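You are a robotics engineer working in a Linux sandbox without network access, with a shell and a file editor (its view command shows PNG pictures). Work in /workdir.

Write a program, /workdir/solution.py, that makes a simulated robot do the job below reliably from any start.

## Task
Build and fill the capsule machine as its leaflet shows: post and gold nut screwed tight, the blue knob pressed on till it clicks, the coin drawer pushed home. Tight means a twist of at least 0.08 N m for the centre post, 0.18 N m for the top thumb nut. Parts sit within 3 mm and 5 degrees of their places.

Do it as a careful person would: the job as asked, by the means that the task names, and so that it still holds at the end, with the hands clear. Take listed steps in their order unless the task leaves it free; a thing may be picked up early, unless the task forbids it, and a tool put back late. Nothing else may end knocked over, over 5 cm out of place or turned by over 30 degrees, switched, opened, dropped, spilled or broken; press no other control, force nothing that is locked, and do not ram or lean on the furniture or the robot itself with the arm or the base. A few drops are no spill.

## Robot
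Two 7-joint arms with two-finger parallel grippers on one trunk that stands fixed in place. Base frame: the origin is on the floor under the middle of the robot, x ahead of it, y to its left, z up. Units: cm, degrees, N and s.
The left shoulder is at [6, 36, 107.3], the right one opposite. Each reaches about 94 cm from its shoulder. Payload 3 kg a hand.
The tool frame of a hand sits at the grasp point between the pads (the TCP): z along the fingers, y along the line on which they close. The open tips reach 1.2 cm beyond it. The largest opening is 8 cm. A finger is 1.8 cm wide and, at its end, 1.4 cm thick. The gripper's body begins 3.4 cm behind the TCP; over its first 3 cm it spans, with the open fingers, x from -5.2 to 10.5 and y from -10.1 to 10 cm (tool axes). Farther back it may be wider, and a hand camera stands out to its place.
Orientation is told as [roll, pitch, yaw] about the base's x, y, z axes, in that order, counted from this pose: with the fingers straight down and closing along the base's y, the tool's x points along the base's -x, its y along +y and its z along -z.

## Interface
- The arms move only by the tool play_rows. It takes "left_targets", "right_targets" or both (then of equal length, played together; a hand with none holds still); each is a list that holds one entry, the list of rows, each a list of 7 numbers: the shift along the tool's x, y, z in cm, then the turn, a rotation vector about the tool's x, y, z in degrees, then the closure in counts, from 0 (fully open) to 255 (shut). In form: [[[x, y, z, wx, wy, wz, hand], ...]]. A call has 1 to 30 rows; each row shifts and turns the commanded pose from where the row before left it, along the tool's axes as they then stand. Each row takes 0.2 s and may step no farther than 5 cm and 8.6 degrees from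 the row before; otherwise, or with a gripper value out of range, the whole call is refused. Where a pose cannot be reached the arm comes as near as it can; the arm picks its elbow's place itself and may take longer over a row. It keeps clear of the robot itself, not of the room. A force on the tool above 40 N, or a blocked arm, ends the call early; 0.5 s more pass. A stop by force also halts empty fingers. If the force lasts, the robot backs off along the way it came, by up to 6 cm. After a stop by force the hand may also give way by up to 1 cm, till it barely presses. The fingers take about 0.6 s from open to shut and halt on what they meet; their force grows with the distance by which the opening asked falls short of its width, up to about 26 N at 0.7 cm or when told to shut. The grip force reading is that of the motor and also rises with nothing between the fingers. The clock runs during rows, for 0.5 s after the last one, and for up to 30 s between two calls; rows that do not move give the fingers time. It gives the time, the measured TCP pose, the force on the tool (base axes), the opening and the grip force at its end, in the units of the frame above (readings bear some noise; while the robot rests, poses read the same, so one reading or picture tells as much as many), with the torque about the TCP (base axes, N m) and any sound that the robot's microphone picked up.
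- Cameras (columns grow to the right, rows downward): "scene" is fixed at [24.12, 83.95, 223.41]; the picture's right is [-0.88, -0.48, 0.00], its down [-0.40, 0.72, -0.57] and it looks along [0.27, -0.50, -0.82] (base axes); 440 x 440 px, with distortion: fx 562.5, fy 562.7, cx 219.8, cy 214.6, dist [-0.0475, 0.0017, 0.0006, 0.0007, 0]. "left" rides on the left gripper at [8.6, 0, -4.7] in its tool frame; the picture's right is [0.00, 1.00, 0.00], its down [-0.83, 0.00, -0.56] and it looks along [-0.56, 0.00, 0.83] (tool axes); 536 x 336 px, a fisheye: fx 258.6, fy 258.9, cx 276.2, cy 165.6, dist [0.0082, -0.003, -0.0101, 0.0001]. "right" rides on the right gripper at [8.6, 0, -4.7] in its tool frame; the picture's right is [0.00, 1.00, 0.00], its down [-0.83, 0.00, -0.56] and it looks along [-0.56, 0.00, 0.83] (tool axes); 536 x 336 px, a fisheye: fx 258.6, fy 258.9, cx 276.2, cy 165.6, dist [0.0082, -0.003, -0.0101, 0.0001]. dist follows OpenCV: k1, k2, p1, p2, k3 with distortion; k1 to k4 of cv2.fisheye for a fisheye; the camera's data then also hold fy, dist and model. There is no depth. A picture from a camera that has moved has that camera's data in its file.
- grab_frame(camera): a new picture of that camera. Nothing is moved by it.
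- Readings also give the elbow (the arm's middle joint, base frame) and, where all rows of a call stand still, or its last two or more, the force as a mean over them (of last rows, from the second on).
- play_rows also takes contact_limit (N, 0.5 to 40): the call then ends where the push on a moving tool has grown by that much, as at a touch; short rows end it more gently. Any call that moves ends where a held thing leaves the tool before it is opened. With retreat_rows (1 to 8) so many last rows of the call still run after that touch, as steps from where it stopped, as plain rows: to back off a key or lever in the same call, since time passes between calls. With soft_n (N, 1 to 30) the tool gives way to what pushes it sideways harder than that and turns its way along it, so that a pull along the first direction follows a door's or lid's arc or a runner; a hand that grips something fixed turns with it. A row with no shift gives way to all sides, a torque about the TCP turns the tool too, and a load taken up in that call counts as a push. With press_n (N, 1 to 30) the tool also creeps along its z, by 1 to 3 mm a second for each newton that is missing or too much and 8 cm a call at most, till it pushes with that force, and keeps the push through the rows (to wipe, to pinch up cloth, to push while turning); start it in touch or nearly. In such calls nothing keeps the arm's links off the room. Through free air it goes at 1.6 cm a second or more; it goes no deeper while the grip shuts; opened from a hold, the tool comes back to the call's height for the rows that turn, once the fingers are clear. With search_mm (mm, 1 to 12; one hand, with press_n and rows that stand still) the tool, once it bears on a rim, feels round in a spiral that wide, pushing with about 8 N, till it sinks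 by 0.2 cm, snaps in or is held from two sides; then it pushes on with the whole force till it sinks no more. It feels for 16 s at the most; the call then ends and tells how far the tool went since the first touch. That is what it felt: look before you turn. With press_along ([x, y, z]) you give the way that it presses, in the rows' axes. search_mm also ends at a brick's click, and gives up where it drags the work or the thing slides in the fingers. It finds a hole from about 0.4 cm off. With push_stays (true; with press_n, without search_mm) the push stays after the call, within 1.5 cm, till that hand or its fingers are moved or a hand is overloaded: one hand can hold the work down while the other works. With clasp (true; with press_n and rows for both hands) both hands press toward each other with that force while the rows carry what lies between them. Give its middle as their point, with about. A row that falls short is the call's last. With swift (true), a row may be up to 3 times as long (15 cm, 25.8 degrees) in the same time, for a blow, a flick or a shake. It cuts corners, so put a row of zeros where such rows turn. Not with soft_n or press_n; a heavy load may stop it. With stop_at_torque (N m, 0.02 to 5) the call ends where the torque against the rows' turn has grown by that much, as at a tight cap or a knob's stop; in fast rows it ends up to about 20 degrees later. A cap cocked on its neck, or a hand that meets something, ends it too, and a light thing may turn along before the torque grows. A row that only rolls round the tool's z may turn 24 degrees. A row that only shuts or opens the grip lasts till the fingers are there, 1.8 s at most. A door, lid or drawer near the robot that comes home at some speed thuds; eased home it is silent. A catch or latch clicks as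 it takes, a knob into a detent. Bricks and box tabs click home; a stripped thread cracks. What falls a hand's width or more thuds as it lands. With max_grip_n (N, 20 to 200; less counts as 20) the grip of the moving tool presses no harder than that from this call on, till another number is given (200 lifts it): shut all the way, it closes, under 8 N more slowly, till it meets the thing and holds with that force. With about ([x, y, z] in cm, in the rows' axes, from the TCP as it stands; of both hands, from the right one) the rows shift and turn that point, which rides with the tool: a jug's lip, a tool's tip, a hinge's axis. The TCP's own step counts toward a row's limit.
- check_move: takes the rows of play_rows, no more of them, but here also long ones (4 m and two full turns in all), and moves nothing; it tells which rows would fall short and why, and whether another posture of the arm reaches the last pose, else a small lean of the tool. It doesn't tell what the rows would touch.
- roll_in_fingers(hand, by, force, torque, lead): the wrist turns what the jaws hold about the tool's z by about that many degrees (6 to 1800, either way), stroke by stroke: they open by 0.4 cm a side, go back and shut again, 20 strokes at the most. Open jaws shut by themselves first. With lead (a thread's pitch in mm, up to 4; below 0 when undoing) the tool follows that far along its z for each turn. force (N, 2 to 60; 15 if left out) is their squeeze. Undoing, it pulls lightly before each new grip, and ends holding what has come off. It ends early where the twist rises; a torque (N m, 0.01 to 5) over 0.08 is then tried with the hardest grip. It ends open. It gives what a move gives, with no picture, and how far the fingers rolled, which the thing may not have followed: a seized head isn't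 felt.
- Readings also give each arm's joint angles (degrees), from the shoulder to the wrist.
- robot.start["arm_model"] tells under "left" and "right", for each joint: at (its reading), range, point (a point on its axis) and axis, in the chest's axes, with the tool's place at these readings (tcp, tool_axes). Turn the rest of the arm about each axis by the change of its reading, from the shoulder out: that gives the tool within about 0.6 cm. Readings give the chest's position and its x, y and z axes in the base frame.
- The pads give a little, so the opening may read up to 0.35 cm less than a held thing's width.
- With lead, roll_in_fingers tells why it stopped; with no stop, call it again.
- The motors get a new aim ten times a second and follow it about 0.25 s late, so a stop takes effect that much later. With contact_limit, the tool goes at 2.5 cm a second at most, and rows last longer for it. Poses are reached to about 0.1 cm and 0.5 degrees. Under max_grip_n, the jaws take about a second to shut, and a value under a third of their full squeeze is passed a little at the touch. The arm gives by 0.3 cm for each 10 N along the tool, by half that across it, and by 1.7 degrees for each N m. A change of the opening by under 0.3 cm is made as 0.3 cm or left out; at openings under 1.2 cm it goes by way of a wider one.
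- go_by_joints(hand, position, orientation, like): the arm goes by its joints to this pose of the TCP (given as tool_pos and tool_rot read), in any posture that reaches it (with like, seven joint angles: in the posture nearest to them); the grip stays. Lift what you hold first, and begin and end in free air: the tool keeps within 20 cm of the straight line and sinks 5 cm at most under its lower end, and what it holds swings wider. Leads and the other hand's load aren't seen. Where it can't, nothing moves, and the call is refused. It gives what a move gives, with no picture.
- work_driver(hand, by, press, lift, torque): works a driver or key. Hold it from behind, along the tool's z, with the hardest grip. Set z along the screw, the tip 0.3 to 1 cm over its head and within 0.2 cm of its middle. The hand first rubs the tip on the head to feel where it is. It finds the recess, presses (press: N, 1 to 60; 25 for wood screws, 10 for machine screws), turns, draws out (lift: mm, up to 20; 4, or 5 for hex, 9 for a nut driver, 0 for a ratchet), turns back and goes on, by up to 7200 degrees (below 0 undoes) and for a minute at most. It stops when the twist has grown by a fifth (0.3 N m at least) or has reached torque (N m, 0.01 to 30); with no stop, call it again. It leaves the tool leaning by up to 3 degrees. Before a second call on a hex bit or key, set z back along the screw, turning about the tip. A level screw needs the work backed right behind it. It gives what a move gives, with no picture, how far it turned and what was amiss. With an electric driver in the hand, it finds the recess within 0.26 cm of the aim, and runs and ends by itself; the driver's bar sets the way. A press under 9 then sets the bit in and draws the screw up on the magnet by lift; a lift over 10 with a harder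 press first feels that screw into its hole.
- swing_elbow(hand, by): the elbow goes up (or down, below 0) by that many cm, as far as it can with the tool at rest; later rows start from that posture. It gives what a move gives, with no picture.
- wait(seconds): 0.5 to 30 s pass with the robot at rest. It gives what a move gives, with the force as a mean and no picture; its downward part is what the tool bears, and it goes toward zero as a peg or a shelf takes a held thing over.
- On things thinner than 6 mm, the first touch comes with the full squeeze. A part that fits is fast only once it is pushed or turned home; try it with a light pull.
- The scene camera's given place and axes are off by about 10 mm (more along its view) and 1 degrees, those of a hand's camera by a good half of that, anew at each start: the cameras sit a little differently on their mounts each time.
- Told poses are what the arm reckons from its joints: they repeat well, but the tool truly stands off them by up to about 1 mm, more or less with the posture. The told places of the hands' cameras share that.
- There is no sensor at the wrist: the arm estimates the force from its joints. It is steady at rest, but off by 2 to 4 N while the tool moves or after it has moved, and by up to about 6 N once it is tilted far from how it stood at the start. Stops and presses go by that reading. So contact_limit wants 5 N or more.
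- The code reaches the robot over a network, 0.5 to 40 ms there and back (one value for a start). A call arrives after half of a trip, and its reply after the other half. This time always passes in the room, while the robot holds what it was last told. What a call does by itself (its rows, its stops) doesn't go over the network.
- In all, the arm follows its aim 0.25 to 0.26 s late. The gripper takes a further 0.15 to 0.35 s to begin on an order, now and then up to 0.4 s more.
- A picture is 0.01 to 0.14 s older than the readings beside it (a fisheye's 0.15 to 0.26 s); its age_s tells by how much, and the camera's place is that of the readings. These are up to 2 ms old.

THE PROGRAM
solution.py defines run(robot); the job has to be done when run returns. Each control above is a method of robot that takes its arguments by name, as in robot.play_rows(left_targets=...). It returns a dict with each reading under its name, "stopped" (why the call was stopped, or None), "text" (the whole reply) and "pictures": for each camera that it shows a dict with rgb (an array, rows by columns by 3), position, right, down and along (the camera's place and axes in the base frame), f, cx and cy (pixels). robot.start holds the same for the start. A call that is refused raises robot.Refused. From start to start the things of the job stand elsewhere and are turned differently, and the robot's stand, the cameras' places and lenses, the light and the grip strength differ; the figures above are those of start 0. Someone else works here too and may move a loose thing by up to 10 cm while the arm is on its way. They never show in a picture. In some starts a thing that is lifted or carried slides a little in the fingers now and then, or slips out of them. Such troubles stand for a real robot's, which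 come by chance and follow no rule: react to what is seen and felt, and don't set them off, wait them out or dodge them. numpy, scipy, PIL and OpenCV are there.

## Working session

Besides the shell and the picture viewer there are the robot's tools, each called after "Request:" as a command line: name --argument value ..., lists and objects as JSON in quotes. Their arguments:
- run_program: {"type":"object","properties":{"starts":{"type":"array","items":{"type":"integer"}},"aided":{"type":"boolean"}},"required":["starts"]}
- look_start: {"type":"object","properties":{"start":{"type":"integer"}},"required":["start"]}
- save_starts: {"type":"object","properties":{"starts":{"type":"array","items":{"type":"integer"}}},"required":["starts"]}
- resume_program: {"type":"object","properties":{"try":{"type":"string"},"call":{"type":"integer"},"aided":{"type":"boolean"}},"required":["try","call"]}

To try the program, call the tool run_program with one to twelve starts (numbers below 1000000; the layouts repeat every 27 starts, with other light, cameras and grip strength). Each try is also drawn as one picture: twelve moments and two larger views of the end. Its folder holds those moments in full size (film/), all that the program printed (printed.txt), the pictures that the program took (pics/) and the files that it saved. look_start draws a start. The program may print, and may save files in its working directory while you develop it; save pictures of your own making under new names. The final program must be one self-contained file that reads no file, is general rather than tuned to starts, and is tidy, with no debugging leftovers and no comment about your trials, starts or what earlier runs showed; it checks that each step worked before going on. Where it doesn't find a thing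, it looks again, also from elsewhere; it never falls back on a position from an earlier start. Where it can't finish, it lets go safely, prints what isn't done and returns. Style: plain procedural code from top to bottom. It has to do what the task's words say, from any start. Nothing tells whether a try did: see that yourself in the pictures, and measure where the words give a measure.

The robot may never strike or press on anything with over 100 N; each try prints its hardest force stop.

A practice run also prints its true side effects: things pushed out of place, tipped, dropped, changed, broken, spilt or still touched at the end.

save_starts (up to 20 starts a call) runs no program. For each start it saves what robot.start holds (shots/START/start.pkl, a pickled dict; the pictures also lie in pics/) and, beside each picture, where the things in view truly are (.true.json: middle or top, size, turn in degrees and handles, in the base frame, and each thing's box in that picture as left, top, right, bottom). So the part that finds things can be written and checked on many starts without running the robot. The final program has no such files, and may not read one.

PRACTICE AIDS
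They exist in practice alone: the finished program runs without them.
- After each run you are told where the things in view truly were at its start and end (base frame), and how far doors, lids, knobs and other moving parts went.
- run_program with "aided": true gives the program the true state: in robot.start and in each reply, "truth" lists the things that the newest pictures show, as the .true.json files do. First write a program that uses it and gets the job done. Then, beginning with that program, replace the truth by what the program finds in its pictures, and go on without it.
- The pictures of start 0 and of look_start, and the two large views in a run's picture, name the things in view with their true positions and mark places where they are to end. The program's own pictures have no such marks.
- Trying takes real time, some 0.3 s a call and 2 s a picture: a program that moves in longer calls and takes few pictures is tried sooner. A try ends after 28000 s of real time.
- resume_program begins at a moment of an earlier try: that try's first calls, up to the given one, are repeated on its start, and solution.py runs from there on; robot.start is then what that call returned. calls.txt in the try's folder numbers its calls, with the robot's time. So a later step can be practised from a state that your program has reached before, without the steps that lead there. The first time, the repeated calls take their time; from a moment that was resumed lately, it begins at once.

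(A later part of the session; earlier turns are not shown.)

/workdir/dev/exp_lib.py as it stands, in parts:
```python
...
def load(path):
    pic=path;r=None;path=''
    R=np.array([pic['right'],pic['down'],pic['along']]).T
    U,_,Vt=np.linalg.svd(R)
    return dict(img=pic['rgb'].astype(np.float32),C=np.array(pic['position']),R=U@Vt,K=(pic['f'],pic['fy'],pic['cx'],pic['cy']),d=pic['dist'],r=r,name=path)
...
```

```bash
cd /workdir && cat src/30_vision.py src/40_find.py
```

```text
# ---------------------------------------------------------------- pictures

MOUNT = {'left': np.zeros(6), 'right': np.zeros(6)}
BALANCE = {}
TABLE = {'left': 74.0, 'right': 74.0}
COLOURS = {'red': (-20, 15, 0.35, 1), 'wood': (18, 39, 0.14, 0.6), 'yellow': (39, 75, 0.33, 1),
           'green': (85, 155, 0.3, 1), 'table': (190, 230, 0.15, 0.42), 'blue': (208, 240, 0.5, 1),
           'grey': (-60, 300, 0, 0.13)}


def make_view(hand, picture, reading):
    """A picture with its pose and colour masks. A camera's first one sets its white balance by the blue table."""
    rgb = picture['rgb'].astype(np.float32)
    smooth = cv2.GaussianBlur(rgb, (0, 0), 0.8)
    if hand not in BALANCE:
        lit = smooth[smooth.sum(2) > 120]
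        order = np.argsort(lit[:, 2] / (lit[:, 0] + 1))
        BALANCE[hand] = np.float32([101, 119, 138]) / np.median(lit[order[len(lit) * 80 // 100:len(lit) * 95 // 100]], 0)
    hue, strength, light = cv2.split(cv2.cvtColor(smooth * BALANCE[hand], cv2.COLOR_RGB2HSV))
    hue = (hue + 60) % 360 - 60
    masks = {name: (hue >= h0) & (hue <= h1) & (strength >= s0) & (strength <= s1) & (light > 20)
             for name, (h0, h1, s0, s1) in COLOURS.items()}
    p, R = tool_pose(hand, reading)
    return {'hand': hand, 'rgb': rgb, 'masks': masks, 'strength': strength, 'dist': picture['dist'],
            'focal': np.array([picture['f'], picture['fy']]), 'middle': np.array([picture['cx'], picture['cy']]),
            'p': p, 'R': R, 'opening': reading[hand + '_width']}


def tool_pose(hand, reading):
    R = Rotation.from_euler('xyz', reading[hand + '_tool_rot'], degrees=True).as_matrix()
    return np.array(reading[hand + '_tool_pos'], float), R @ DOWN


def camera(view):
    """The camera's place and axes, from the tool's pose and the measured error of the mount."""
    mount, axes = MOUNT[view['hand']], view['R'] @ LENS_AXES
    return view['p'] + view['R'] @ LENS + axes @ mount[:3], axes @ turn(mount[3:])


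def lens_factor(view, angle):
    return 1 + sum(k * angle ** (2 * i + 2) for i, k in enumerate(view['dist']))


def project(view, points):
    eye, axes = camera(view)
    q = (points - eye) @ axes
    angle = np.minimum(np.arctan2(np.hypot(q[..., 0], q[..., 1]), q[..., 2]), 1.4)[..., None]
    return view['middle'] + view['focal'] * unit(q[..., :2]) * angle * lens_factor(view, angle)


def sight(view, pixel):
    """The direction in which a pixel looks."""
    off = (np.asarray(pixel) - view['middle']) / view['focal']
    angle = np.linalg.norm(off)
    for _ in range(5):
        angle = np.linalg.norm(off) / lens_factor(view, angle)
    return camera(view)[1] @ np.r_[unit(off) * np.sin(angle), np.cos(angle)]


def in_picture(view, pixels):
    size = np.array(view['rgb'].shape[1::-1])
    return ((pixels > 3) & (pixels < size - 4)).all(-1) & (np.linalg.norm(pixels - view['middle'], axis=-1) < 258)


def sample(image, pixels):
    pixels = pixels.astype(np.float32)
    return cv2.remap(image, pixels[..., 0], pixels[..., 1], cv2.INTER_CUBIC, borderMode=cv2.BORDER_REPLICATE)


# ---------------------------------------------------------------- fitting shapes to edges

def outline(view, thing, others):
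    """The points and directions of those edges of a thing that the view shows."""
    model, eye = SHAPES[thing['kind']], camera(view)[0]
    edges = [model['edges']]
    for middle, half, _ in model['flanks']:
        to_eye = (eye - thing['p']) @ thing['R'] - middle
        for side in (-1, 1):
            a = np.arctan2(to_eye[1], to_eye[0]) + side * np.arccos(min(1, half[0] / np.hypot(*to_eye[:2])))
            at = middle + half[0] * np.array([np.cos(a), np.sin(a), 0])
            edges.append(line(at - half * Z, at + half * Z, 0.35))
    edges = np.vstack(edges)
    points, along = edges[:, :3] @ thing['R'].T + thing['p'], edges[:, 3:] @ thing['R'].T
    seen = in_picture(view, project(view, points)) & ~hidden(points, eye, view['p'], view['R'], fingers(view['opening']), 0.15)
    for other in with_parts([thing, *others]):
        seen &= ~hidden(points, eye, other['p'], other['R'], SHAPES[other['kind']]['solids'], -0.03)
    return points[seen], along[seen]


def match_edges(view, thing, others, reach):
    """For each point of the outline: the way across it, and how far off and how sure the picture's edge is."""
    points, along = outline(view, thing, others)
    if not len(points):
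        return points, np.zeros((0, 2)), np.zeros(0), np.zeros(0)
    pixels = project(view, points)
    along = unit(project(view, points + 0.01 * along) - pixels)
    across = np.c_[-along[:, 1], along[:, 0]]
    steps = np.arange(-reach - 1.5, reach + 1.6, 0.5)
    strip = pixels[:, None] + steps[:, None] * across[:, None]
    profile = np.mean([sample(view['rgb'], strip + k * along[:, None]) for k in (-1.5, -0.5, 0.5, 1.5)], 0)
    slope = np.linalg.norm(profile[:, 3:] + profile[:, 2:-1] - profile[:, 1:-2] - profile[:, :-3], axis=2) / 2
    steps = (steps[4:-1] + steps[1:-4]) / 2
    before, here, after = slope[:, :-2], slope[:, 1:-1], slope[:, 2:]
    merit = np.sqrt(here) * (here >= after) * (here > before) * np.exp(-(steps / reach) ** 2)
    best = np.arange(len(points)), merit.argmax(1)
    a, b, c = before[best], here[best], after[best]
    offset = steps[best[1]] + np.clip(0.25 * (a - c) / np.minimum(a - 2 * b + c, -1e-6), -0.5, 0.5)
    faint = 0.25 if thing['kind'] == 'tube' else 1
    return points, across, offset, np.clip((b / faint - 4) / 16, 0, 1) * (merit[best] > 0)


def slopes(view, points, across, motions, pivot):
    """How many pixels each motion (a shift, then a turn about the pivot) carries the edges across."""
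    pixels = project(view, points)
    moved = [points + 1e-3 * (m[:3] + np.cross(np.radians(m[3:]), points - pivot)) for m in motions]
    return np.stack([((project(view, q) - pixels) * across).sum(1) * 1e3 for q in moved], 1)


def solve(J, offset, weight, reach, so_far):
    """Robust least squares for the amounts of the motions, each of which is likely to stay within 1."""
    step = np.zeros(J.shape[1])
    for _ in range(8):
        w = weight / (1 + ((J @ step - offset) / (0.25 * reach)) ** 2)
        step = np.linalg.solve((J.T * w) @ J + 0.5 * np.eye(len(step)), (J.T * w) @ offset - 0.5 * so_far)
    return step


def shifted(thing, motion, pivot):
    R = turn(motion[3:])
    return {**thing, 'p': pivot + R @ (thing['p'] - pivot) + motion[:3], 'R': R @ thing['R']}


def shifts(size, *axes):
    return [np.r_[size * a, ZERO] for a in axes]


def turns(size, *axes):
    return [np.r_[ZERO, size * a] for a in axes]


ON_TABLE = shifts(2, X, Y) + turns(15, Z)


def fit(thing, views, others, motions=ON_TABLE, reaches=(6, 4, 2.5, 1.5, 1.5), pivot=None):
    """The thing, moved till its outline lies on the pictures' edges. 'support' is the share that does."""
    pivot = thing['p'] if pivot is None else pivot
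    amounts, fitted = np.zeros(len(motions)), thing
    for reach in reaches:
        rows = []
        for view in views:
            points, across, offset, weight = match_edges(view, fitted, others, reach)
            rows.append((slopes(view, points, across, motions, pivot), offset, weight))
        J, offset, weight = (np.concatenate(part) for part in zip(*rows))
        step = solve(J, offset, weight, reach, amounts)
        amounts += step
        fitted = shifted(thing, amounts @ motions, pivot)
    agree = (np.abs(J @ step - offset) < 0.8) & (weight > 0.1)
    return {**fitted, 'support': agree.sum() / max(len(agree), 10), 'seen': len(agree)}


def calibrate(base, views, reaches=(14, 10, 7, 5, 3, 2, 1.5, 1.5)):
    """Finds the errors of the cameras' mounts, and the base's place, from views of the base."""
    hands = sorted({view['hand'] for view in views})
    motions = np.array(ON_TABLE + shifts(2, Z))
    spread = np.array([0.6, 0.6, 0.8, 0.8, 0.8, 0.8])
    for reach in reaches:
        rows = []
        for view in views:
            points, across, offset, weight = match_edges(view, base, [], reach)
            eye, axes = camera(view)
            of_mount = -slopes(view, points, across, shifts(1, *axes.T) + turns(1, *axes.T), eye) * spread
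            J = [slopes(view, points, across, motions, base['p'])] + [of_mount * (h == view['hand']) for h in hands]
            rows.append((np.hstack(J), offset, weight))
        J, offset, weight = (np.concatenate(part) for part in zip(*rows))
        step = solve(J, offset, weight, reach, np.concatenate([np.zeros(4)] + [MOUNT[h] / spread for h in hands]))
        base = shifted(base, step[:4] @ motions, base['p'])
        for hand, change in zip(hands, step[4:].reshape(-1, 6)):
            MOUNT[hand] = MOUNT[hand] + change * spread
    return {**base, 'support': np.mean((np.abs(J @ step - offset) < 0.8) & (weight > 0.1))}


# ---------------------------------------------------------------- finding things

def cover(view, p, R, hulls):
    """The pixels that convex clouds of points cover."""
    mask = np.zeros(view['rgb'].shape[:2], np.uint8)
    for hull in hulls:
        corners = cv2.convexHull(np.round(project(view, hull @ R.T + p) * 16).astype(np.int32))
        cv2.fillConvexPoly(mask, corners, 1, shift=4)
    return mask


def silhouette(view, thing):
    return cover(view, thing['p'], thing['R'], SHAPES[thing['kind']]['hulls'])


def grown(mask, pixels):
    return cv2.dilate(mask.astype(np.uint8), np.ones((2 * pixels + 1, 2 * pixels + 1), np.uint8))


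def open_pixels(view, others):
    """The pixels that show neither the fingers nor any of the other things."""
    taken = grown(cover(view, view['p'], view['R'], [skin(s, 1.5) for s in fingers(view['opening'])]), 3)
    for other in with_parts(others):
        taken |= grown(silhouette(view, other), 1)
    rows, columns = np.indices(taken.shape)
    return (in_picture(view, np.dstack([columns, rows])) & (taken == 0)).astype(np.uint8)


def colour_counts(view, thing, free):
    """How many of its pixels have the thing's colour, and how many would if nothing around it had."""
    for part in with_parts([thing])[1:]:
        free = free & ~cover(view, part['p'], part['R'], [SHAPES[part['kind']]['skin'][::3]])
    inside = silhouette(view, thing) & free
    coloured = view['masks'][SHAPES[thing['kind']]['colour']] & free
    area = cv2.countNonZero(inside)
    around = grown(inside, int(2 + 0.1 * area ** 0.5))
    return np.array([cv2.countNonZero(inside & coloured), cv2.countNonZero(inside | around & coloured)])


def colour_match(views, thing, frees):
    counts = sum(colour_counts(view, thing, free) for view, free in zip(views, frees))
    return counts[0] / (counts[1] + 20)


def middle_of(mask):
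    m = cv2.moments(mask, True)
    return np.array([m['m10'], m['m01']]) / m['m00'] if m['m00'] else None


def on_level(view, pixel, z):
    eye, ray = camera(view)[0], sight(view, pixel)
    return eye + ray * (z - eye[2]) / min(ray[2], -0.05)


def lay_on_blob(view, thing, blob, free):
    """Slides a thing over the table till its silhouette's middle lies on the blob's."""
    z = thing['p'][2] + SHAPES[thing['kind']]['skin'][:, 2].mean()
    for _ in range(4):
        inside = silhouette(view, thing) & free
        near = grown(inside, int(3 + 0.15 * cv2.countNonZero(inside) ** 0.5))
        here, there = middle_of(inside), middle_of(blob & near)
        if here is None or there is None:
            break
        thing = {**thing, 'p': thing['p'] + (on_level(view, there, z) - on_level(view, here, z)) * (X + Y)}
    return thing


def edge_match(view, thing, others):
    _, _, offset, weight = match_edges(view, thing, others, 4)
    return (weight * np.exp(-offset ** 2 / 6)).sum() / max(len(weight), 10)


def within_reach(p):
    return p[0] > 35 and min(np.linalg.norm((p - s)[:2]) for s in SHOULDER.values()) < 94


def find_all(kind, views, others, parts=()):
    """Every place where the views show a thing of this kind standing on the table, the best match first."""
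    if kind == 'tube':
        return find_tube(views, others)
    model, found = SHAPES[kind], []
    frees = [open_pixels(view, others) for view in views]
    for view, free in zip(views, frees):
        table = TABLE[view['hand']]
        count, labels, stats, middles = cv2.connectedComponentsWithStats(view['masks'][model['colour']] & free)
        for i in range(1, count):
            area = stats[i, cv2.CC_STAT_AREA]
            middle = on_level(view, middles[i], table + model['skin'][:, 2].mean()) * (X + Y) + table * Z
            if area < 40 or not within_reach(middle) or any(np.linalg.norm(t['p'] - middle) < 1.5 for t in found):
                continue
            if not 0.35 < area / (cv2.countNonZero(silhouette(view, new_thing(kind, middle)) & free) + 1) < 2.2:
                continue
            blob = (labels == i).astype(np.uint8)
            guesses = [lay_on_blob(view, {**new_thing(kind, middle, turn(yaw * Z)), 'parts': list(parts)}, blob, free)
                       for yaw in range(0, max(model['period'], 1), 10)]
            guess = max(guesses, key=lambda t: colour_match([view], t, [free]) + edge_match(view, t, others))
            thing = fit(guess, views, others, reaches=(8, 6, 4, 2.5, 1.5, 1.5))
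            thing['match'] = colour_match(views, thing, frees)
            if thing['match'] > 0.55 and thing['support'] > (0.62 if kind == 'holder' else 0.35):
                found.append(thing)
    found.sort(key=lambda t: -t['match'] - t['support'])
    return [t for i, t in enumerate(found) if all(np.linalg.norm(t['p'] - u['p']) > 2 for u in found[:i])]


def from_above(view, image, z, cell):
    """An image redrawn on a level grid over the working area, and that grid's points."""
    x, y = np.meshgrid(np.arange(40, 112, cell), np.arange(-55, 65, cell), indexing='ij')
    points = np.dstack([x, y, np.full_like(x, z)])
    pixels = project(view, points)
    return sample(image.astype(np.float32), pixels) * in_picture(view, pixels), points


def find_tube(views, others):
    """The clear tube shows only as the thin bright ring of its rim."""
    cell = 0.15
    radii = np.hypot(*np.mgrid[-42:43, -42:43]) * cell
    rim = np.float32(np.abs(radii - 5.65) < 0.15)
    total, count = 0, 0
    for view in views:
        z = TABLE[view['hand']] + 7.2
        light, points = from_above(view, view['rgb'].mean(2), z, cell)
        plain = (view['masks']['table'] | view['masks']['grey']) & open_pixels(view, others)
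        usable = 1 - grown(from_above(view, plain, z, cell)[0] < 0.5, 4)
        ridge = np.clip(cv2.GaussianBlur(light, (0, 0), 0.8) - cv2.GaussianBlur(light, (0, 0), 2.5), -1.5, 1.5)
        total = total + cv2.filter2D(ridge * usable, -1, rim / rim.sum())
        count = count + cv2.filter2D(np.float32(usable), -1, rim / rim.sum())
    merit = total / np.sqrt(count + 0.3)
    best = np.unravel_index(merit.argmax(), merit.shape)
    tube = fit(new_thing('tube', points[best] - 7.2 * Z), views, others, reaches=(2.5, 2, 1.5))
    return [{**tube, 'match': merit[best]}] if merit[best] > 0.45 and within_reach(tube['p']) else []


def find_clutter(views, things, height=12.5):
    """Points that wall in whatever else stands on the table: its height can't be seen, so it counts as tall."""
    bare, other = 0, 0
    for view in views:
        free, table = open_pixels(view, things), TABLE[view['hand']]
        seen, points = from_above(view, view['masks']['table'] & free, table, 0.5)
        bare = bare + (seen > 0.5)
        other = other + (from_above(view, ~view['masks']['table'] & free, table, 0.5)[0] > 0.5)
    top = cv2.morphologyEx(np.uint8(bare > other), cv2.MORPH_OPEN, np.ones((7, 7), np.uint8))
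    cv2.fillConvexPoly(top, cv2.convexHull(cv2.findNonZero(top)), 1)
    clutter = np.uint8((other > 1) & (bare <= 0.1 * other)) & cv2.erode(top, np.ones((5, 5), np.uint8))
    clutter = cv2.morphologyEx(clutter, cv2.MORPH_OPEN, np.ones((5, 5), np.uint8))
    walls = points[clutter > cv2.erode(clutter, np.ones((3, 3), np.uint8))]
    roof = points[::2, ::2][clutter[::2, ::2] > 0] + height * Z
    return np.vstack([roof] + [walls + h * Z for h in np.linspace(0.5, height, 13)])
```

```bash
cd /workdir && cat src/50_motion.py && cat dev/lib.py && cat solution.py
```

```text
# ---------------------------------------------------------------- moving the hands

NOW = {}
CLOSURE = {'left': 0, 'right': 0}
HELD = {}
THINGS = []
CLUTTER = [np.zeros((0, 3))]


def call(robot, control, **arguments):
    NOW.update(getattr(robot, control)(**arguments))
    return NOW['stopped']


def pose(hand):
    return tool_pose(hand, NOW)


def play(robot, hand, rows, **options):
    """Plays rows of shifts and turns; returns why they stopped early, if they did."""
    for i in range(0, len(rows), 30):
        targets = [[[*map(float, row), CLOSURE[hand]] for row in rows[i:i + 30]]]
        stopped = call(robot, 'play_rows', **{hand + '_targets': targets}, **options)
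        if hand in HELD and NOW[hand + '_width'] < 0.5 * HELD[hand]['width']:
            raise Setback('it slipped out of the fingers')
        if stopped:
            return stopped
    return None


def set_opening(robot, hand, width):
    closure = int(round(255 * (1 - min(width, 8) / 8)))
    if closure != CLOSURE[hand]:
        CLOSURE[hand] = closure
        play(robot, hand, [np.zeros(6)])


def wrist_turn(hand, p, R):
    """How far the wrist is turned from the middle of its range."""
    return wrap(heading(R[:, 1]) - 90 - heading(p - SHOULDER[hand]) + (45 if hand == 'left' else -45))


def between(hand, start, goal, step, angle=8):
    """Poses on the straight way from one pose to another, turning the way that the wrist can."""
    (p0, R0), (p1, R1) = start, goal
    yaw = wrist_turn(hand, p1, R1) - wrist_turn(hand, p0, R0) + heading(p1 - SHOULDER[hand]) - heading(p0 - SHOULDER[hand])
    rest = turn_of(R0.T @ turn(-yaw * Z) @ R1)
    n = int(max(np.linalg.norm(p1 - p0) / step, np.hypot(yaw, np.linalg.norm(rest)) / angle)) + 1
    return [(p0 + s * (p1 - p0), turn(s * yaw * Z) @ R0 @ turn(s * rest)) for s in np.arange(1, n + 1) / n]


def rows_through(hand, corners, step, angle=8):
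    rows, (p, R) = [], pose(hand)
    for corner in corners:
        for q, Q in between(hand, (p, R), corner, step, angle):
            rows.append(np.r_[(q - p) @ R, turn_of(R.T @ Q)])
            p, R = q, Q
    return rows


def can_follow(robot, hand, corners):
    rows = [[*map(float, row), CLOSURE[hand]] for row in rows_through(hand, corners, 30, 45)]
    return 'every row is in reach' in robot.check_move(**{hand + '_targets': [rows[:30]]})['text']


def move(robot, hand, p, R=None, step=2.5, **options):
    return play(robot, hand, rows_through(hand, [(p, pose(hand)[1] if R is None else R)], step), **options)


def settle(robot, hand, p, R):
    """Takes out what is left between the hand and a pose that it was sent to."""
    for _ in range(2):
        here, axes = pose(hand)
        if np.linalg.norm(here - p) < 0.05 and np.linalg.norm(turn_of(axes.T @ R)) < 0.5:
            return
        if move(robot, hand, p, R):
            break
    if np.linalg.norm(pose(hand)[0] - p) > 0.3:
        raise Setback('the hand did not get to its place')


def rise(robot, hand, by):
    move(robot, hand, pose(hand)[0] + by * Z)


def obstacles(*but):
    return np.vstack([surface(*(t for t in THINGS if all(t is not b for b in but))), *CLUTTER])


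def clearance(hand, p, R, opening, points, load=None):
    """How near the hand, its wrist and what it holds come to the points, up to 4 cm."""
    points = points[(np.abs(points - p) < 32).all(1)]
    wrist = p - 20.7 * R[:, 2] + 8.8 * unit((SHOULDER[hand] - p) * (X + Y))
    gap = min(distance(points[np.linalg.norm(points - p + 6 * R[:, 2], axis=1) < 22], p, R, PALM),
              distance(points[np.linalg.norm(points - p, axis=1) < 11], p, R, fingers(opening)),
              distance(points[points[:, 2] > wrist[2] - 11], wrist, np.eye(3), [disc(7, -7, 7)]), 4)
    if load:
        load = placed(load, p, R)
        gap = min(gap, distance(points[np.linalg.norm(points - load['p'], axis=1) < 18], load['p'], load['R'], bulk(load)))
    return gap


def route(hand, start, goal, opening, load, points):
    """The corners of a way up, across and down that is just high enough to clear everything."""
    for z in np.arange(max(start[0][2], goal[0][2]), 112, 1.5):
        up, over = [(np.r_[p[:2], z], R) for p, R in (start, goal)]
        if all(clearance(hand, p, R, opening, points, load) > 1.3 for p, R in between(hand, up, over, 2, 10)):
            break
    return [up, over, goal]


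def travel(robot, hand, p, R):
    load = HELD.get(hand)
    corners = route(hand, pose(hand), (p, R), NOW[hand + '_width'], load, obstacles())
    if play(robot, hand, rows_through(hand, [c for corner in corners for c in (corner, corner)][:-1], 3 if load else 4.5)):
        raise Setback('the hand met something on its way')
    settle(robot, hand, p, R)


def park(robot, hand):
    p = SHOULDER[hand] + [46, 0, -6]
    if np.linalg.norm(pose(hand)[0] - p) > 3:
        travel(robot, hand, p, hand_axes(0, 0))


def make_room(robot, hand):
    park(robot, 'left' if hand == 'right' else 'right')


def look(robot, hand):
    call(robot, 'wait', seconds=0.5)
    return make_view(hand, robot.grab_frame(camera=hand)['pictures'][hand], NOW)


def stretch(hand, p, R):
    """How far the wrist has to be from the shoulder; the arm is straight at 72 cm."""
    arm = p - 20.7 * R[:, 2] - SHOULDER[hand]
    along = arm @ R[:, 2]
    return np.hypot(along, np.sqrt(arm @ arm - along ** 2) - 8.8)


def awkwardness(hand, p, R, opening, points, gripped=None):
    """The cost of a pose near the limits of the arm or near other things; infinite if it won't do."""
    reach, twist = stretch(hand, p, R), abs(wrist_turn(hand, p, R))
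    if reach > 71.6 or twist > 155:
        return np.inf
    gap = clearance(hand, p, R, opening, points)
    gap = min(gap, *(p[2] + R[2] @ middle - np.abs(R[2]) @ half - TABLE[hand] for middle, half, _ in PALM))
    if gripped:
        gap = min(gap, distance(surface(gripped), p, R, PALM) + 0.4)
    if gap < 0.25:
        return np.inf
    return (6 * max(0, 1.3 - gap) ** 2 - 0.15 * gap + 0.15 * max(0, reach - 68) ** 2
            + 0.002 * max(0, twist - 120) ** 2)


import glob,pickle,sys,time
exec(''.join(open(f).read() for f in sorted(glob.glob('/workdir/src/[0-9]*.py'))))
np.set_printoptions(precision=2,suppress=True,linewidth=160)
def LV(path):
    pic,r,tr=pickle.load(open(path,'rb')); h='left' if path.split('/')[-1][0]=='l' else 'right'
    v=make_view(h,pic,r); v['truth']=tr; v['name']=path; return v
def views(s,run='015'): return [LV(f) for f in sorted(glob.glob(f'/workdir/runs/{run}_start{s}/[lr][0-9].pkl'))]
KIND={'capsule machine base':'base','capsule wheel':'wheel','ring capsule':'capsule','hopper tube':'tube','hopper lid':'lid','coin drawer':'drawer','centre post':'post','top thumb nut':'nut','turn knob':'knob','post holder':'holder'}
MID={'base':(-3.15,0,4.78),'wheel':(0,0,1.25),'capsule':(0,0,1.73),'tube':(0,0,3.6),'lid':(0,0,1.95),'drawer':(0,0,0.92),'post':(0,0,4.45),'nut':(0,0,0.9),'knob':(0,0,0.9),'holder':(0,0,1)}
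def truth_things(lists,flat=True):
    seen={}
    for l in lists:
        for t in l or []:
            if t['name'] in KIND: seen[(t['name'],tuple(t['centre']))]=t
    out=[]
    for t in seen.values():
        k=KIND[t['name']];R=turn((t['yaw']+90)*Z);p=np.array(t['centre'])-R@MID[k]
        if flat: p[2]=74.5 if k=='post' else 74
        out.append(new_thing(k,p,R))
    return out
def draw(v,things,size=480,others=None,full=False,pad=10):
    uv=np.vstack([project(v,outline(v,t,things if others is None else others)[0]) for t in things]+[np.zeros((0,2))])
    if full or not len(uv): c=np.array([268,168.]);s=size/536;H=int(336*s)
    else: c=(uv.min(0)+uv.max(0))/2;s=size/((uv.max(0)-uv.min(0)).max()+2*pad);H=size
    A=np.array([[-s,0,size/2+s*c[0]],[0,-s,H/2+s*c[1]]])
    im=cv2.warpAffine(v['rgb'],A,(size,H),flags=cv2.INTER_CUBIC).clip(0,255).astype(np.uint8)[...,::-1].copy()
    col=(255,0,255) if things and things[0]['kind']=='drawer' else (0,255,0)
    for q in uv@A[:,:2].T+A[:,2]: cv2.circle(im,tuple(np.round(q*16).astype(int)),16,col,-1,cv2.LINE_AA,4)
    return im
def sheet(ims,cols=4):
    ims=list(ims)
    H=max(i.shape[0] for i in ims);W=max(i.shape[1] for i in ims)
    ims=[cv2.copyMakeBorder(i,0,H-i.shape[0],0,W-i.shape[1],cv2.BORDER_CONSTANT) for i in ims]
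    while len(ims)%cols: ims.append(ims[0]*0)
    cv2.imwrite('/workdir/pics/m.png',np.vstack([np.hstack(ims[i:i+cols]) for i in range(0,len(ims),cols)]))
import numpy as np, cv2, pickle
from scipy.spatial.transform import Rotation as Rot
DOWN = np.diag([-1.0, 1.0, -1.0])
S = {}
def rot(roll=0, pitch=0, yaw=0):
    return Rot.from_euler('xyz', [roll, pitch, yaw], degrees=True).as_matrix() @ DOWN
def note(r):
    S['r'] = r
    return r
def pose(h):
    r = S['r']
    return np.array(r[h + '_tool_pos'], float), rot(*r[h + '_tool_rot'])
def rows_to(p0, R0, p1, R1, grip, step=4.5, turn=8.0):
    rv = Rot.from_matrix(R0.T @ R1).as_rotvec(degrees=True)
    n = max(1, int(np.ceil(max(np.linalg.norm(p1 - p0) / step, np.linalg.norm(rv) / turn))))
    out = []
    R = R0
    for i in range(n):
        out.append([*(R.T @ (p1 - p0) / n), *(rv / n), grip])
        R = R @ Rot.from_rotvec(rv / n, degrees=True).as_matrix()
    return [[float(v) for v in r] for r in out]
G = {'left': 0, 'right': 0}
def play(h, rows, **kw):
    for i in range(0, len(rows), 30):
        r = note(S['robot'].play_rows(**{h + '_targets': [rows[i:i + 30]]}, **kw))
        if r['stopped']:
            break
    return r
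def move(h, p, R=None, step=4.5, **kw):
    p0, R0 = pose(h)
    return play(h, rows_to(p0, R0, np.array(p, float), R0 if R is None else R, G[h], step), **kw)
def snap(h, name):
    r = S['robot'].grab_frame(camera=h)
    pic = r['pictures'][h]
    pickle.dump((pic, {k: v for k, v in S['r'].items() if k not in('pictures',)}, r.get('truth')), open(name + '.pkl', 'wb'))
    cv2.imwrite(name + '.png', pic['rgb'][..., ::-1])
    return pic
CAM = np.array([8.6, 0, -4.7]); AL = np.array([-0.563, 0, 0.8264])
def look_pose(target, dist, R):
    return np.array(target, float) - R @ (CAM + AL * dist)

import time
def run(robot):
    S['robot']=robot; note(robot.start); t0=time.time()
    pickle.dump(robot.start,open('start.pkl','wb'))
    b=[t for t in robot.start['truth'] if 'base' in t['name']][0]
    T=np.array([b['centre'][0]+1,b['centre'][1],78.0])
    for h,s in (('right',-1),('left',1)):
        sh=np.array([6,36*s]); a0=np.degrees(np.arctan2(*(T[:2]-sh)[::-1]))
        plan=[]
        for dy,tilt,d,w in ((0,20,28,8),(75,0,24,8),(0,0,23,8),(-75,0,24,8),(-150,-35,24,4)):
            R=rot(0,-tilt,a0+s*dy); p=look_pose(T,d,R); p[2]=max(p[2],92)
            v=p[:2]-sh; L=np.linalg.norm(v); p[:2]=sh+v*min(1,76/L)
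            plan.append((p,a0+s*dy,tilt,w))
        if s==1: plan+=[([68,14,96],-60,-15,0),([68,14,96],0,-15,8),([68,32,96],0,-15,8),([76,22,94],-20,0,8)]
        else: plan+=[([68,-20,96],60,-15,0),([68,-20,96],0,-15,8)]
        for i,(p,yaw,tilt,w) in enumerate(plan):
            G[h]=int(255*(1-w/8))
            move(h,p,rot(0,-tilt,yaw))
            r=note(robot.wait(seconds=0.5)); snap(h,h[0]+str(i))
            if np.linalg.norm(pose(h)[0]-p)>0.5: print(h,i,'short',pose(h)[0]-p)
        move(h,[52,36*s,104],rot())
    print('wall',t0,time.time(),S['r']['t'])
```

View /workdir/start0/pics/000_scene.png

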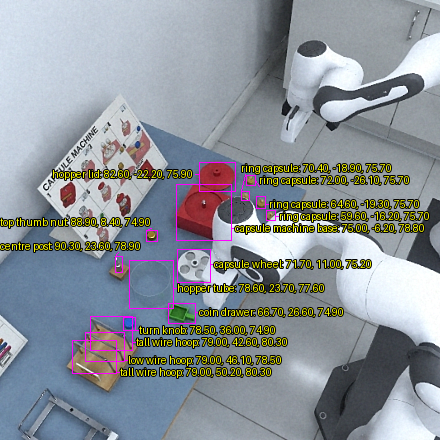

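```bash
cd /workdir && cat dev/e1.py && cat dev/t6.py dev/t7.py dev/t1.py && ls runs/014_start0 runs/014_start0/film && cat runs/014_start0/printed.txt | cut -c1-400 | head -60
```

```text
def vturn(h,a,n,**kw):
    R=pose(h)[1];w=R.T@[0,0,-a/n]
    return play(h,[[0,0,0,*w.tolist(),G[h]]]*n,**kw)
def UP(az,t=45): return Rz(az)@rot(0,-t,0)@Rz(180)
def search(h,n=6,mm=3,d=(0,0,-1)):
    return show(play(h,[[0,0,0,0,0,0,G[h]]]*3,press_n=n,search_mm=mm,press_along=(pose(h)[1].T@d).tolist()),h,'search')
def roll(h,by,f,t,lead=1):
    t0=S['r']['t']
    r=note(S['robot'].roll_in_fingers(hand=h,by=by,force=f,torque=t,lead=lead))
    log('roll',f,t,round(r['t']-t0,1),r['text'].split('fingers rolled')[1].replace('\n',' | '),r[h+'_tool_pos'],r[h+'_tool_rot'],r['stopped']);return r
def run(robot):
    S['robot'] = robot; note(robot.start)
    h='left'
    G['right']=0;grip(h,4.0)
    B=np.array([72.15,-2.9,74]);P=B+[0,0,11.8];R=UP(-25)
    move(h,P+[-6,3,9],R);go(h,P-4*R[:,2],R);go(h,P,R,step=1);grip(h,0);vturn(h,20,6);T('centre post');grip(h,4);move(h,P-6*R[:,2],R)
    # tube
    R=UP(-10,40);off=Rz(-10)@[0,-5.65,6.6];t=np.array([78.65,23.65,74])
    move(h,[66,3,97]);move(h,t+off+[0,0,10],R);view(h,'t0');grip(h,2.5);go(h,t+off+[0,0,3]);view(h,'t1');show(go(h,t+off,step=1),h);show(grip(h,0),h,'tube');view(h,'t2');T('tube')
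    move(h,t+off+[0,0,18.5]);R=UP(-28,40);off=Rz(-28)@[0,-5.65,6.6];move(h,B+off+[0,0,18.5],R);view(h,'t3');go(h,B+off+[0,0,11],R);go(h,B+off+[0,0,7.5],R);view(h,'t4');T('tube','base')
    show(move(h,B+off+[0,0,5.7],step=0.3,contact_limit=6),h,'down')
    if pose(h)[0][2]>74+12.85: search(h)
    grip(h,1.6);move(h,pose(h)[0]+[0,0,9]);view(h,'t5');T('tube','base');move(h,[62,25,98],UP(-10))
    # lid
    h='right';c=np.array([82.58,-22.23,74]);move(h,c+[0,0,12],rot(0,0,10));grip(h,4.5);go(h,c+[0,0,3.55]);show(grip(h,0),h,'lid');view(h,'d0')
    move(h,c+[-3,0,22.5]);go(h,B+[0,0,21.6],rot(0,0,20));view(h,'d1');T('lid')
    show(move(h,B+[0,0,15.6],step=0.5,contact_limit=6),h,'down')
    if pose(h)[0][2]>74+16.2: search(h)
    T('lid');grip(h,4.5);up(h,100);view(h,'d2');move(h,[55,-30,100],rot());T('lid','base')
    # nut
    h='left';c=np.array([88.92,8.3,74]);R=UP(-18,40)
    show(move(h,c+[-2,0.6,12],R),h);grip(h,5);view(h,'n0');show(go(h,c+[0,0,4]),h);view(h,'n1');show(go(h,c+[0,0,1.6],step=0.5,contact_limit=8),h);show(grip(h,0),h,'nut');view(h,'n2');T('nut')
    move(h,c+[-1,3,4]);move(h,c+[-5,5,21]);go(h,B+[0,0,19.6],UP(-28,40));view(h,'n3');T('nut')
    show(move(h,B+[0,0,17.6],step=0.2,contact_limit=6),h,'down');T('nut')
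    if pose(h)[0][2]>74+18.8: search(h);T('nut')
    grip(h,5);move(h,B+[0,0,25]);view(h,'n4');T('nut')
    go(h,B+[0,0,24],rot(0,0,-140));go(h,B+[0,0,18.2],step=1)
    for i in range(3):
        r=roll(h,1200,60,0.22);T('nut','base')
        if r['stopped']:break
    G[h]=100;move(h,B+[0,0,25]);view(h,'n5')
    # knob
    c=np.array([78.55,36,74]);R=UP(50,45)
    R=UP(-25,45)
    move(h,[70,25,99],rot(0,0,-90));move(h,c+[0,0,16],rot(0,0,-90));grip(h,5);go(h,c+[0,0,1.4],step=2);show(grip(h,0),h,'knob');move(h,c+[0,0,16]);c=np.array([70,14,74]);move(h,c+[0,0,16]);go(h,c+[0,0,1.45]);grip(h,5);up(h,85)
    move(h,c+[0,0,10],UP(-10));view(h,'k0');go(h,c+[0,0,1.6],step=2);show(grip(h,0),h,'knob');view(h,'k1')
    pin=B+Rz(-1)@[-9.35,-3.3,0];move(h,c+[-6,0,9]);move(h,pin+[-4,0,9],UP(-1));go(h,pin+[0,0,7.2]);view(h,'k2')
    show(move(h,pin+[0,0,5.3],step=0.2,contact_limit=6),h,'down');T('knob','base')
    for f in (8,14,20):
        show(play(h,[[0,0,0,0,0,0,G[h]]]*6,press_n=f,press_along=(pose(h)[1].T@[0,0,-1]).tolist()),h,'press');T('knob')
    grip(h,5);move(h,pin+[-3,0,11]);view(h,'k3');T('knob','base')
    # drawer
    c=np.array([66.75,26.55,74]);hd=Rz(10)@[-2.7,0,1.6]
    move(h,c+[-4,0,12],UP(10));grip(h,3.5);view(h,'w0');go(h,c+hd,step=2);show(grip(h,0),h,'drawer');view(h,'w1')
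    up(h,80);s=lambda u,z:B+Rz(-1)@[u,-3.3,z]
    move(h,s(-20,6),UP(-1));go(h,s(-18.3,2.0),step=2);view(h,'w2');T('drawer')
    show(move(h,s(-12.5,2.0),step=0.3,contact_limit=6),h,'in');T('drawer','base');view(h,'w3')
    show(move(h,s(-12,2.0),step=0.2,contact_limit=10),h,'in');T('drawer','base')
    grip(h,3.5);move(h,s(-18,8));view(h,'w4')
exec(open('/workdir/dev/lib.py').read())
M=pickle.load(open('/workdir/dev/mounts.pkl','rb'))
ims=[]
for s in range(1,13):
    BALANCE.clear();st=pickle.load(open(f'/workdir/runs/015_start{s}/start.pkl','rb'))
    S0=[make_view(h,st['pictures'][h],st) for h in MOUNT]
    V=views(s);T=truth_things([v['truth'] for v in V])
    def err(t):
        c=[u for u in T if u['kind']==t['kind'] or {u['kind'],t['kind']}=={'nut','capsule'}] or [u for u in T if u['kind']=='post']
        u=min(c,key=lambda u:np.linalg.norm(u['p']-t['p']));per=SHAPES[t['kind']]['period']
        return '%s %.2f%s (%.2f %.2f)'%(u['kind'][:4],np.linalg.norm((u['p']-t['p'])[:2]),' %.0f'%wrap(heading(t['R'][:,0])-heading(u['R'][:,0]),per) if per else '',t['match'],t['support'])
    t0=time.time()
    for h in MOUNT: MOUNT[h]=np.zeros(6)
    print(s,'first',[[err(t) for t in find_all('base',[v],[])] for v in S0],round(time.time()-t0,1))
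    MOUNT.update(M[s]);known=[]
    W=[V[i] for i in (2,5,6,7,8,11,14,15)]
    for k in 'base lid wheel drawer knob holder capsule tube'.split():
        t0=time.time()
        f=find_tube(W,known) if k=='tube' else find_all(k,W,known)
        ex=''
        if k=='capsule': ex=[round(float(np.median(np.concatenate([v['strength'][(silhouette(v,t)&open_pixels(v,known))>0] for v in W]))),2) for t in f]
        print('   ',[err(t) for t in f],ex,round(time.time()-t0,1))
        known+=f[:5 if k=='capsule' else 1]
        if k=='holder' and f: known.append(new_thing('post',f[0]['p']+0.5*Z))
    C=find_clutter(V,known);im=np.zeros((360,600,3),np.uint8)
    for t in known:
        for q in surface(t)[::5]: im[int((112-q[0])*5),int((65-q[1])*5)]=(0,255,0)
    for q in C: im[int((111.9-q[0])*5),int((64.9-q[1])*5)]=(255,255,255)
    ims.append(im)
sheet(ims,3)
exec(open('/workdir/dev/lib.py').read())
st=pickle.load(open('/workdir/shots/0/start.pkl','rb'));A=st['arm_model']
for h in A:
    A[h]['joints']=[dict(at=a,point=p,axis=x) for a,p,x in zip(A[h]['at'],A[h]['point'],A[h]['axis'])];print(A[h]['range'],A[h]['axis'][0],A[h]['axis'][6])
def fk(h,q):
    J=A[h]['joints'];R=np.eye(3);t=np.zeros(3);P=[]
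    for j,a in zip(J,q):
        pt=R@np.array(j['point'])+t;ax=R@np.array(j['axis']);P.append(pt+[0,0,107.3]);Q=turn(ax*(a-j['at']));R=Q@R;t=Q@(t-pt)+pt
    return P
fs=sorted(glob.glob('/workdir/runs/014_start0/[tnkw][0-9].pkl'))
for f in [f for f in fs if f[-6:-4] in 't2 t4 n2 n3 n5 k1 k2 w1 w2']+glob.glob('/workdir/runs/015_start1/[lr][1345].pkl'):
    r=pickle.load(open(f,'rb'))[1];h='right' if f[-6]=='r' else 'left';p,R=tool_pose(h,r);q=r[h+'_joint angles'];P=fk(h,q)
    az=heading(p-SHOULDER[h])
    print(f[-6:-4],p,'yaw-az %.0f tilt %.0f'%(wrap(heading(R[:,1])-90-az),np.degrees(np.arcsin(-R[2,0]))),np.array(q).round(),'elb',np.array(r[h+'_elbow']).round(),'wrist',(P[5]-p).round(),'%.1f'%np.linalg.norm(P[5]-SHOULDER[h]))
exec(open('/workdir/dev/lib.py').read())
out={}
for s in range(1,13):
    V=views(s);T=truth_things([v['truth'] for v in V]);b=[t for t in T if t['kind']=='base'][0]
    for h in MOUNT: MOUNT[h]=np.zeros(6)
    t0=time.time();res=[]
    for h in MOUNT:
        vs=[v for v in V if v['hand']==h]
        r=calibrate(b,vs[:5]);r=calibrate(r,vs,(5,3,2,1.5,1.5,1.5));res.append((r['p']-b['p'],round(heading(r['R'][:,0])-heading(b['R'][:,0]),1),round(r['support'],2),MOUNT[h].copy()))
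    print(s,*res[0],'|',*res[1],round(time.time()-t0,1))
    out[s]=dict(MOUNT)
    r=calibrate(r,V,(3,2,1.5,1.5));print('   joint',r['p']-b['p'],round(heading(r['R'][:,0])-heading(b['R'][:,0]),1),round(r['support'],2),MOUNT['left']-out[s]['left'],MOUNT['right']-out[s]['right'])
pickle.dump(out,open('/workdir/dev/mounts.pkl','wb'))
runs/014_start0:
calls.txt
d0.pkl
d0.png
d1.pkl
d1.png
d2.pkl
d2.png
film
film.png
k0.pkl
k0.png
k1.pkl
k1.png
k2.pkl
k2.png
k3.pkl
k3.png
log.txt
n0.pkl
n0.png
n1.pkl
n1.png
n2.pkl
n2.png
n3.pkl
n3.png
n4.pkl
n4.png
n5.pkl
n5.png
pics
printed.txt
solution.py
t0.pkl
t0.png
t1.pkl
t1.png
t2.pkl
t2.png
t3.pkl
t3.png
t4.pkl
t4.png
t5.pkl
t5.png
w0.pkl
w0.png
w1.pkl
w1.png
w2.pkl
w2.png
w3.pkl
w3.png
w4.pkl
w4.png

runs/014_start0/film:
00_561s.png
01_589s.png
02_618s.png
03_627s.png
04_648s.png
05_654s.png
06_794s.png
07_833s.png
08_867s.png
09_871s.png
10_889s.png
11_895s.png
```

```bash
cd /workdir && cat runs/014_start0/log.txt | cut -c1-330; python3 - <<'E'
import pickle
pic,r,tr=pickle.load(open('/workdir/runs/014_start0/k2.pkl','rb'))
print(r.keys()); print(r['text'])
print(tr)
E
```

```text
TRUTH [('centre post', [72.1, -2.8, 87.0], -101.0, 0)]
 t 586.6 [77.66, 18.17, 80.5] [0.0, 39.8, 170.2] F [-1.9, 1.9, 3.7] M [-0.16, -0.16, -0.13] w 2.55 0.1 ['stops so far: 3, the hardest at 40 N']
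tube t 587.7 [77.66, 18.14, 80.54] [0.0, 39.8, 170.2] F [-0.3, 2.4, 3.6] M [-0.14, -0.03, -0.09] w 0.32 25.5 ['stops so far: 3, the hardest at 40 N']
TRUTH [('hopper tube', [78.8, 23.6, 77.6], -92.0, 0)]
TRUTH [('capsule machine base', [69.0, -2.8, 78.8], -90.0, 0), ('hopper tube', [72.3, -3.1, 85.0], -111.0, 1)]
down t 598.8 [69.5, -7.93, 87.7] [-0.1, 39.7, 151.8] F [-2.0, 2.7, 3.1] M [0.16, -0.12, 0.01] w 0.32 26.1 ['stops so far: 3, the hardest at 40 N', "stopped in row 4 (left hand): the force on the tool changed by as much as was asked; the commanded pose now lies on the row's line, as far along as the tool got"]
search t 602.6 [69.36, -7.8, 86.56] [0.1, 40.4, 153.2] F [-0.6, 3.3, 1.6] M [-0.03, -0.21, -0.12] w 0.32 26.1 ['the left tool went since the first touch: [-0.11, 0.19, -1.07]', 'stops so far: 3, the hardest at 40 N', 'stopped in row 3 (left hand): it sank and bears again, or is held from two sides; the commanded pose is now the 
TRUTH [('capsule machine base', [69.0, -2.8, 78.8], -90.0, 0), ('hopper tube', [72.1, -2.9, 83.6], -109.0, 0)]
lid t 612.5 [82.55, -22.27, 77.53] [-0.1, 0.0, 10.0] F [0.5, 1.4, -0.1] M [-0.13, 0.05, 0.02] w 2.49 25.9 ['stops so far: 3, the hardest at 40 N']
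TRUTH [('hopper lid', [72.2, -2.8, 94.0], -85.0, 0)]
down t 621.5 [72.12, -2.85, 90.03] [-0.1, 0.0, 20.4] F [0.2, 0.2, -0.7] M [0.05, 0.1, 0.06] w 2.49 25.9 ['stops so far: 3, the hardest at 40 N', "stopped in row 12 (right hand): the force on the tool changed by as much as was asked; the commanded pose now lies on the row's line, as far along as the tool got"]
TRUTH [('hopper lid', [72.2, -2.8, 88.5], -85.0, 0)]
TRUTH [('capsule machine base', [69.0, -2.8, 78.8], -90.0, 0), ('hopper lid', [72.2, -2.8, 88.4], -85.0, 0)]
 t 630.4 [86.9, 9.02, 85.98] [0.0, 39.9, 162.2] F [-1.0, 3.3, 2.3] M [-0.19, -0.11, -0.16] w 1.62 0.0 ['stops so far: 3, the hardest at 40 N']
 t 634.7 [88.9, 8.21, 77.78] [0.0, 39.9, 161.9] F [-1.6, 1.9, 2.0] M [-0.12, -0.1, -0.04] w 5.02 0.0 ['stops so far: 3, the hardest at 40 N']
 t 637.9 [88.86, 8.28, 75.6] [0.0, 39.9, 161.9] F [-1.4, 2.2, 1.7] M [-0.05, -0.14, -0.03] w 5.02 0.0 ['stops so far: 3, the hardest at 40 N']
nut t 639.5 [88.86, 8.28, 75.59] [0.0, 39.9, 161.9] F [-1.0, 2.1, 1.5] M [-0.04, -0.12, -0.04] w 2.9 25.9 ['stops so far: 3, the hardest at 40 N']
TRUTH [('top thumb nut', [88.8, 8.3, 74.9], -67.0, 0)]
TRUTH [('top thumb nut', [72.1, -3.0, 93.0], -77.0, 0)]
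down t 650.5 [72.12, -2.88, 92.58] [0.0, 40.1, 152.0] F [0.0, 3.0, 1.2] M [-0.16, -0.07, -0.16] w 2.9 25.9 ['stops so far: 3, the hardest at 40 N', "stopped in row 9 (left hand): the force on the tool changed by as much as was asked; the commanded pose now lies on the row's line, as far along as the tool got"]
TRUTH [('top thumb nut', [72.1, -2.9, 91.9], -77.0, 0)]
TRUTH [('top thumb nut', [72.1, -2.9, 91.9], -77.0, 0)]
roll 60 0.22 69.0 : 1000.0 | strokes: 7 [72.14, -2.89, 92.05] [-0.6, -0.4, 119.7] None
TRUTH [('capsule machine base', [69.0, -2.9, 78.8], -90.0, 0), ('top thumb nut', [72.1, -2.9, 91.6], 4.0, 0)]
roll 60 0.22 67.1 : 890.0 | strokes: 6 [72.1, -2.86, 91.79] [-0.2, 0.2, 129.3] None
TRUTH [('capsule machine base', [69.0, -2.9, 78.8], -90.0, 0), ('top thumb nut', [72.1, -2.9, 91.4], -163.0, 0)]
roll 60 0.22 39.0 : 286.0 | strokes: 4 | stopped: the twist at the wrist rose to the torque asked for [72.13, -2.85, 91.7] [0.4, 0.6, -127.8] the twist at the wrist rose to the torque asked for
TRUTH [('capsule machine base', [69.0, -2.9, 78.8], -90.0, 0), ('top thumb nut', [72.1, -2.9, 91.3], -113.0, 0)]
knob t 842.6 [79.2, 36.24, 78.16] [2.4, 3.1, -88.9] F [-0.9, 1.4, -0.9] M [-0.12, -0.18, -0.03] w 0.0 20.3 ['stops so far: 4, the hardest at 47 N']
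knob t 857.4 [70.05, 13.95, 75.61] [-0.1, 45.0, 169.9] F [-1.9, 2.1, 2.6] M [0.05, -0.04, -0.12] w 0.0 17.9 ['stops so far: 4, the hardest at 47 N']
down t 865.5 [62.74, -6.05, 80.49] [0.3, 44.8, 179.3] F [-1.3, 0.8, 1.6] M [0.08, -0.11, 0.02] w 0.0 17.8 ['stops so far: 4, the hardest at 47 N', "stopped in row 7 (left hand): the force on the tool changed by as much as was asked; the commanded pose now lies on the row's line, as far along as the tool got"]
TRUTH [('capsule machine base', [69.0, -2.9, 78.8], -90.0, 0), ('turn knob', [78.5, 36.0, 74.9], -74.0, 0)]
press t 867.3 [62.76, -6.06, 80.49] [0.3, 45.0, 179.3] F [-3.3, 2.9, 9.8] M [0.1, -0.1, 0.01] w 0.0 17.7 ['stops so far: 4, the hardest at 47 N']
TRUTH [('turn knob', [78.5, 36.0, 74.9], -74.0, 0)]
press t 869.0 [62.76, -6.06, 80.49] [0.4, 45.1, 179.3] F [-4.0, 4.0, 13.5] M [0.11, -0.09, 0.02] w 0.0 17.7 ['stops so far: 4, the hardest at 47 N']
TRUTH [('turn knob', [78.5, 36.0, 74.9], -74.0, 0)]
press t 870.7 [62.75, -6.06, 80.48] [0.4, 45.3, 179.4] F [-6.0, 6.0, 21.0] M [0.13, -0.08, 0.02] w 0.0 17.9 ['stops so far: 4, the hardest at 47 N']
TRUTH [('turn knob', [78.5, 36.0, 74.9], -74.0, 0)]
TRUTH [('capsule machine base', [69.0, -2.9, 78.8], -90.0, 0), ('turn knob', [78.5, 36.0, 74.9], -74.0, 0)]
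drawer t 881.3 [64.13, 26.14, 76.16] [0.4, 44.7, -169.9] F [-1.7, 0.2, 3.4] M [0.0, -0.15, -0.07] w 1.13 25.4 ['stops so far: 5, the hardest at 47 N']
TRUTH [('coin drawer', [56.5, -6.0, 75.0], -91.0, 1)]
in t 889.0 [53.89, -5.98, 76.21] [0.0, 44.9, 178.7] F [-1.2, 1.1, 2.7] M [0.18, 0.0, -0.12] w 1.13 25.8 ['stops so far: 5, the hardest at 47 N', "stopped in row 3 (left hand): the force on the tool changed by as much as was asked; the commanded pose now lies on the row's line, as far along as the tool got"]
TRUTH [('capsule machine base', [71.0, -7.3, 78.8], -62.0, 0), ('coin drawer', [56.7, -6.0, 75.0], -91.0, 0)]
in t 892.2 [54.83, -6.11, 76.22] [0.1, 44.8, 178.8] F [-1.7, 0.8, 2.5] M [-0.04, -0.08, -0.15] w 1.13 26.0 ['stops so far: 5, the hardest at 47 N', "stopped in row 8 (left hand): the force on the tool changed by as much as was asked; the commanded pose now lies on the row's line, as far along as the tool got"]
TRUTH [('capsule machine base', [71.9, -7.4, 78.8], -62.0, 0), ('coin drawer', [57.6, -6.2, 75.0], -91.0, 0)]
dict_keys(['stopped', 'text', 't', 'left_tool_pos', 'left_tool_rot', 'left_ft_force', 'left_mean force', 'left_moment', 'left_width', 'left_grip_force', 'left_joint angles', 'left_elbow', 'right_tool_pos', 'right_tool_rot', 'right_ft_force', 'right_mean force', 'right_moment', 'right_width', 'right_grip_force', 'right_joint angles', 'right_elbow', 'chest position', 'chest axes', 'stops so far', 'truth'])
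t: 863.6
left_tool_pos: [62.78, -6.04, 81.15]
left_tool_rot: [0.3, 44.8, 179.3]
left_ft_force: [-2.3, 1.5, 3.0]
left_mean force: [-2.31, 1.48, 2.96]
left_moment: [-0.03, -0.08, -0.03]
left_width: 0.0
left_grip_force: 18.0
left_joint angles: [35.7, 42.7, 1.6, 100.5, -95.2, 25.3, -57.7]
left_elbow: [28.21, 19.78, 124.91]
right_tool_pos: [54.91, -29.97, 99.83]
right_tool_rot: [0.4, 0.0, -0.1]
right_ft_force: [0.7, -0.2, 0.0]
right_mean force: [0.85, -0.06, 0.03]
right_moment: [0.01, 0.25, 0.05]
right_width: 4.49
right_grip_force: 0.0
right_joint angles: [13.2, -4.0, -6.3, 134.9, 0.0, 49.1, 7.2]
right_elbow: [12.0, -35.5, 139.39]
chest position: [0.02, 0.01, 107.3]
chest axes: [[1.0, 0.0, 0.0], [0.0, 1.0, 0.0], [0.0, 0.0, 1.0]]
stops so far: 4, the hardest at 47 N
[{'name': 'capsule machine base', 'centre': [69.0, -2.9, 78.8], 'size': [13.4, 19.7, 9.6], 'yaw': -90.0, 'tilt': 0, 'foot_top_z': [74.0, 83.5]}, {'name': 'capsule wheel', 'centre': [72.1, -2.9, 81.2], 'size': [10.6, 10.6, 2.5], 'yaw': -91.0, 'tilt': 0, 'foot_top_z': [80.0, 82.5]}, {'name': 'ring capsule', 'centre': [69.7, -5.2, 82.1], 'size': [2.8, 2.8, 3.5], 'yaw': -112.0, 'tilt': 0, 'foot_top_z': [80.4, 83.9]}, {'name': 'ring capsule', 'centre': [69.8, -0.5, 82.1], 'size': [2.8, 2.8, 3.5], 'yaw': 37.0, 'tilt': 0, 'foot_top_z': [80.4, 83.9]}, {'name': 'hopper tube', 'centre': [72.2, -2.9, 83.6], 'size': [11.6, 11.6, 7.2], 'yaw': -109.0, 'tilt': 0, 'foot_top_z': [80.0, 87.2]}, {'name': 'hopper lid', 'centre': [72.2, -2.8, 88.4], 'size': [12.0, 12.0, 3.9], 'yaw': -85.0, 'tilt': 0, 'foot_top_z': [86.5, 90.4]}, {'name': 'coin drawer', 'centre': [66.7, 26.6, 74.9], 'size': [4.1, 7.4, 1.9], 'yaw': -80.0, 'tilt': 0, 'foot_top_z': [74.0, 75.9]}, {'name': 'centre post', 'centre': [72.1, -2.9, 87.0], 'size': [1.6, 1.6, 8.9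], 'yaw': -101.0, 'tilt': 0, 'foot_top_z': [82.6, 91.5]}, {'name': 'top thumb nut', 'centre': [72.1, -2.9, 91.3], 'size': [3.0, 3.0, 1.8], 'yaw': -113.0, 'tilt': 0, 'foot_top_z': [90.4, 92.2]}, {'name': 'turn knob', 'centre': [78.5, 36.0, 74.9], 'size': [3.2, 3.2, 1.8], 'yaw': -74.0, 'tilt': 0, 'foot_top_z': [74.0, 75.8]}, {'name': 'post holder', 'centre': [90.3, 23.5, 75.0], 'size': [4.4, 4.4, 2.0], 'yaw': -91.0, 'tilt': 0, 'foot_top_z': [74.0, 76.0]}]
```

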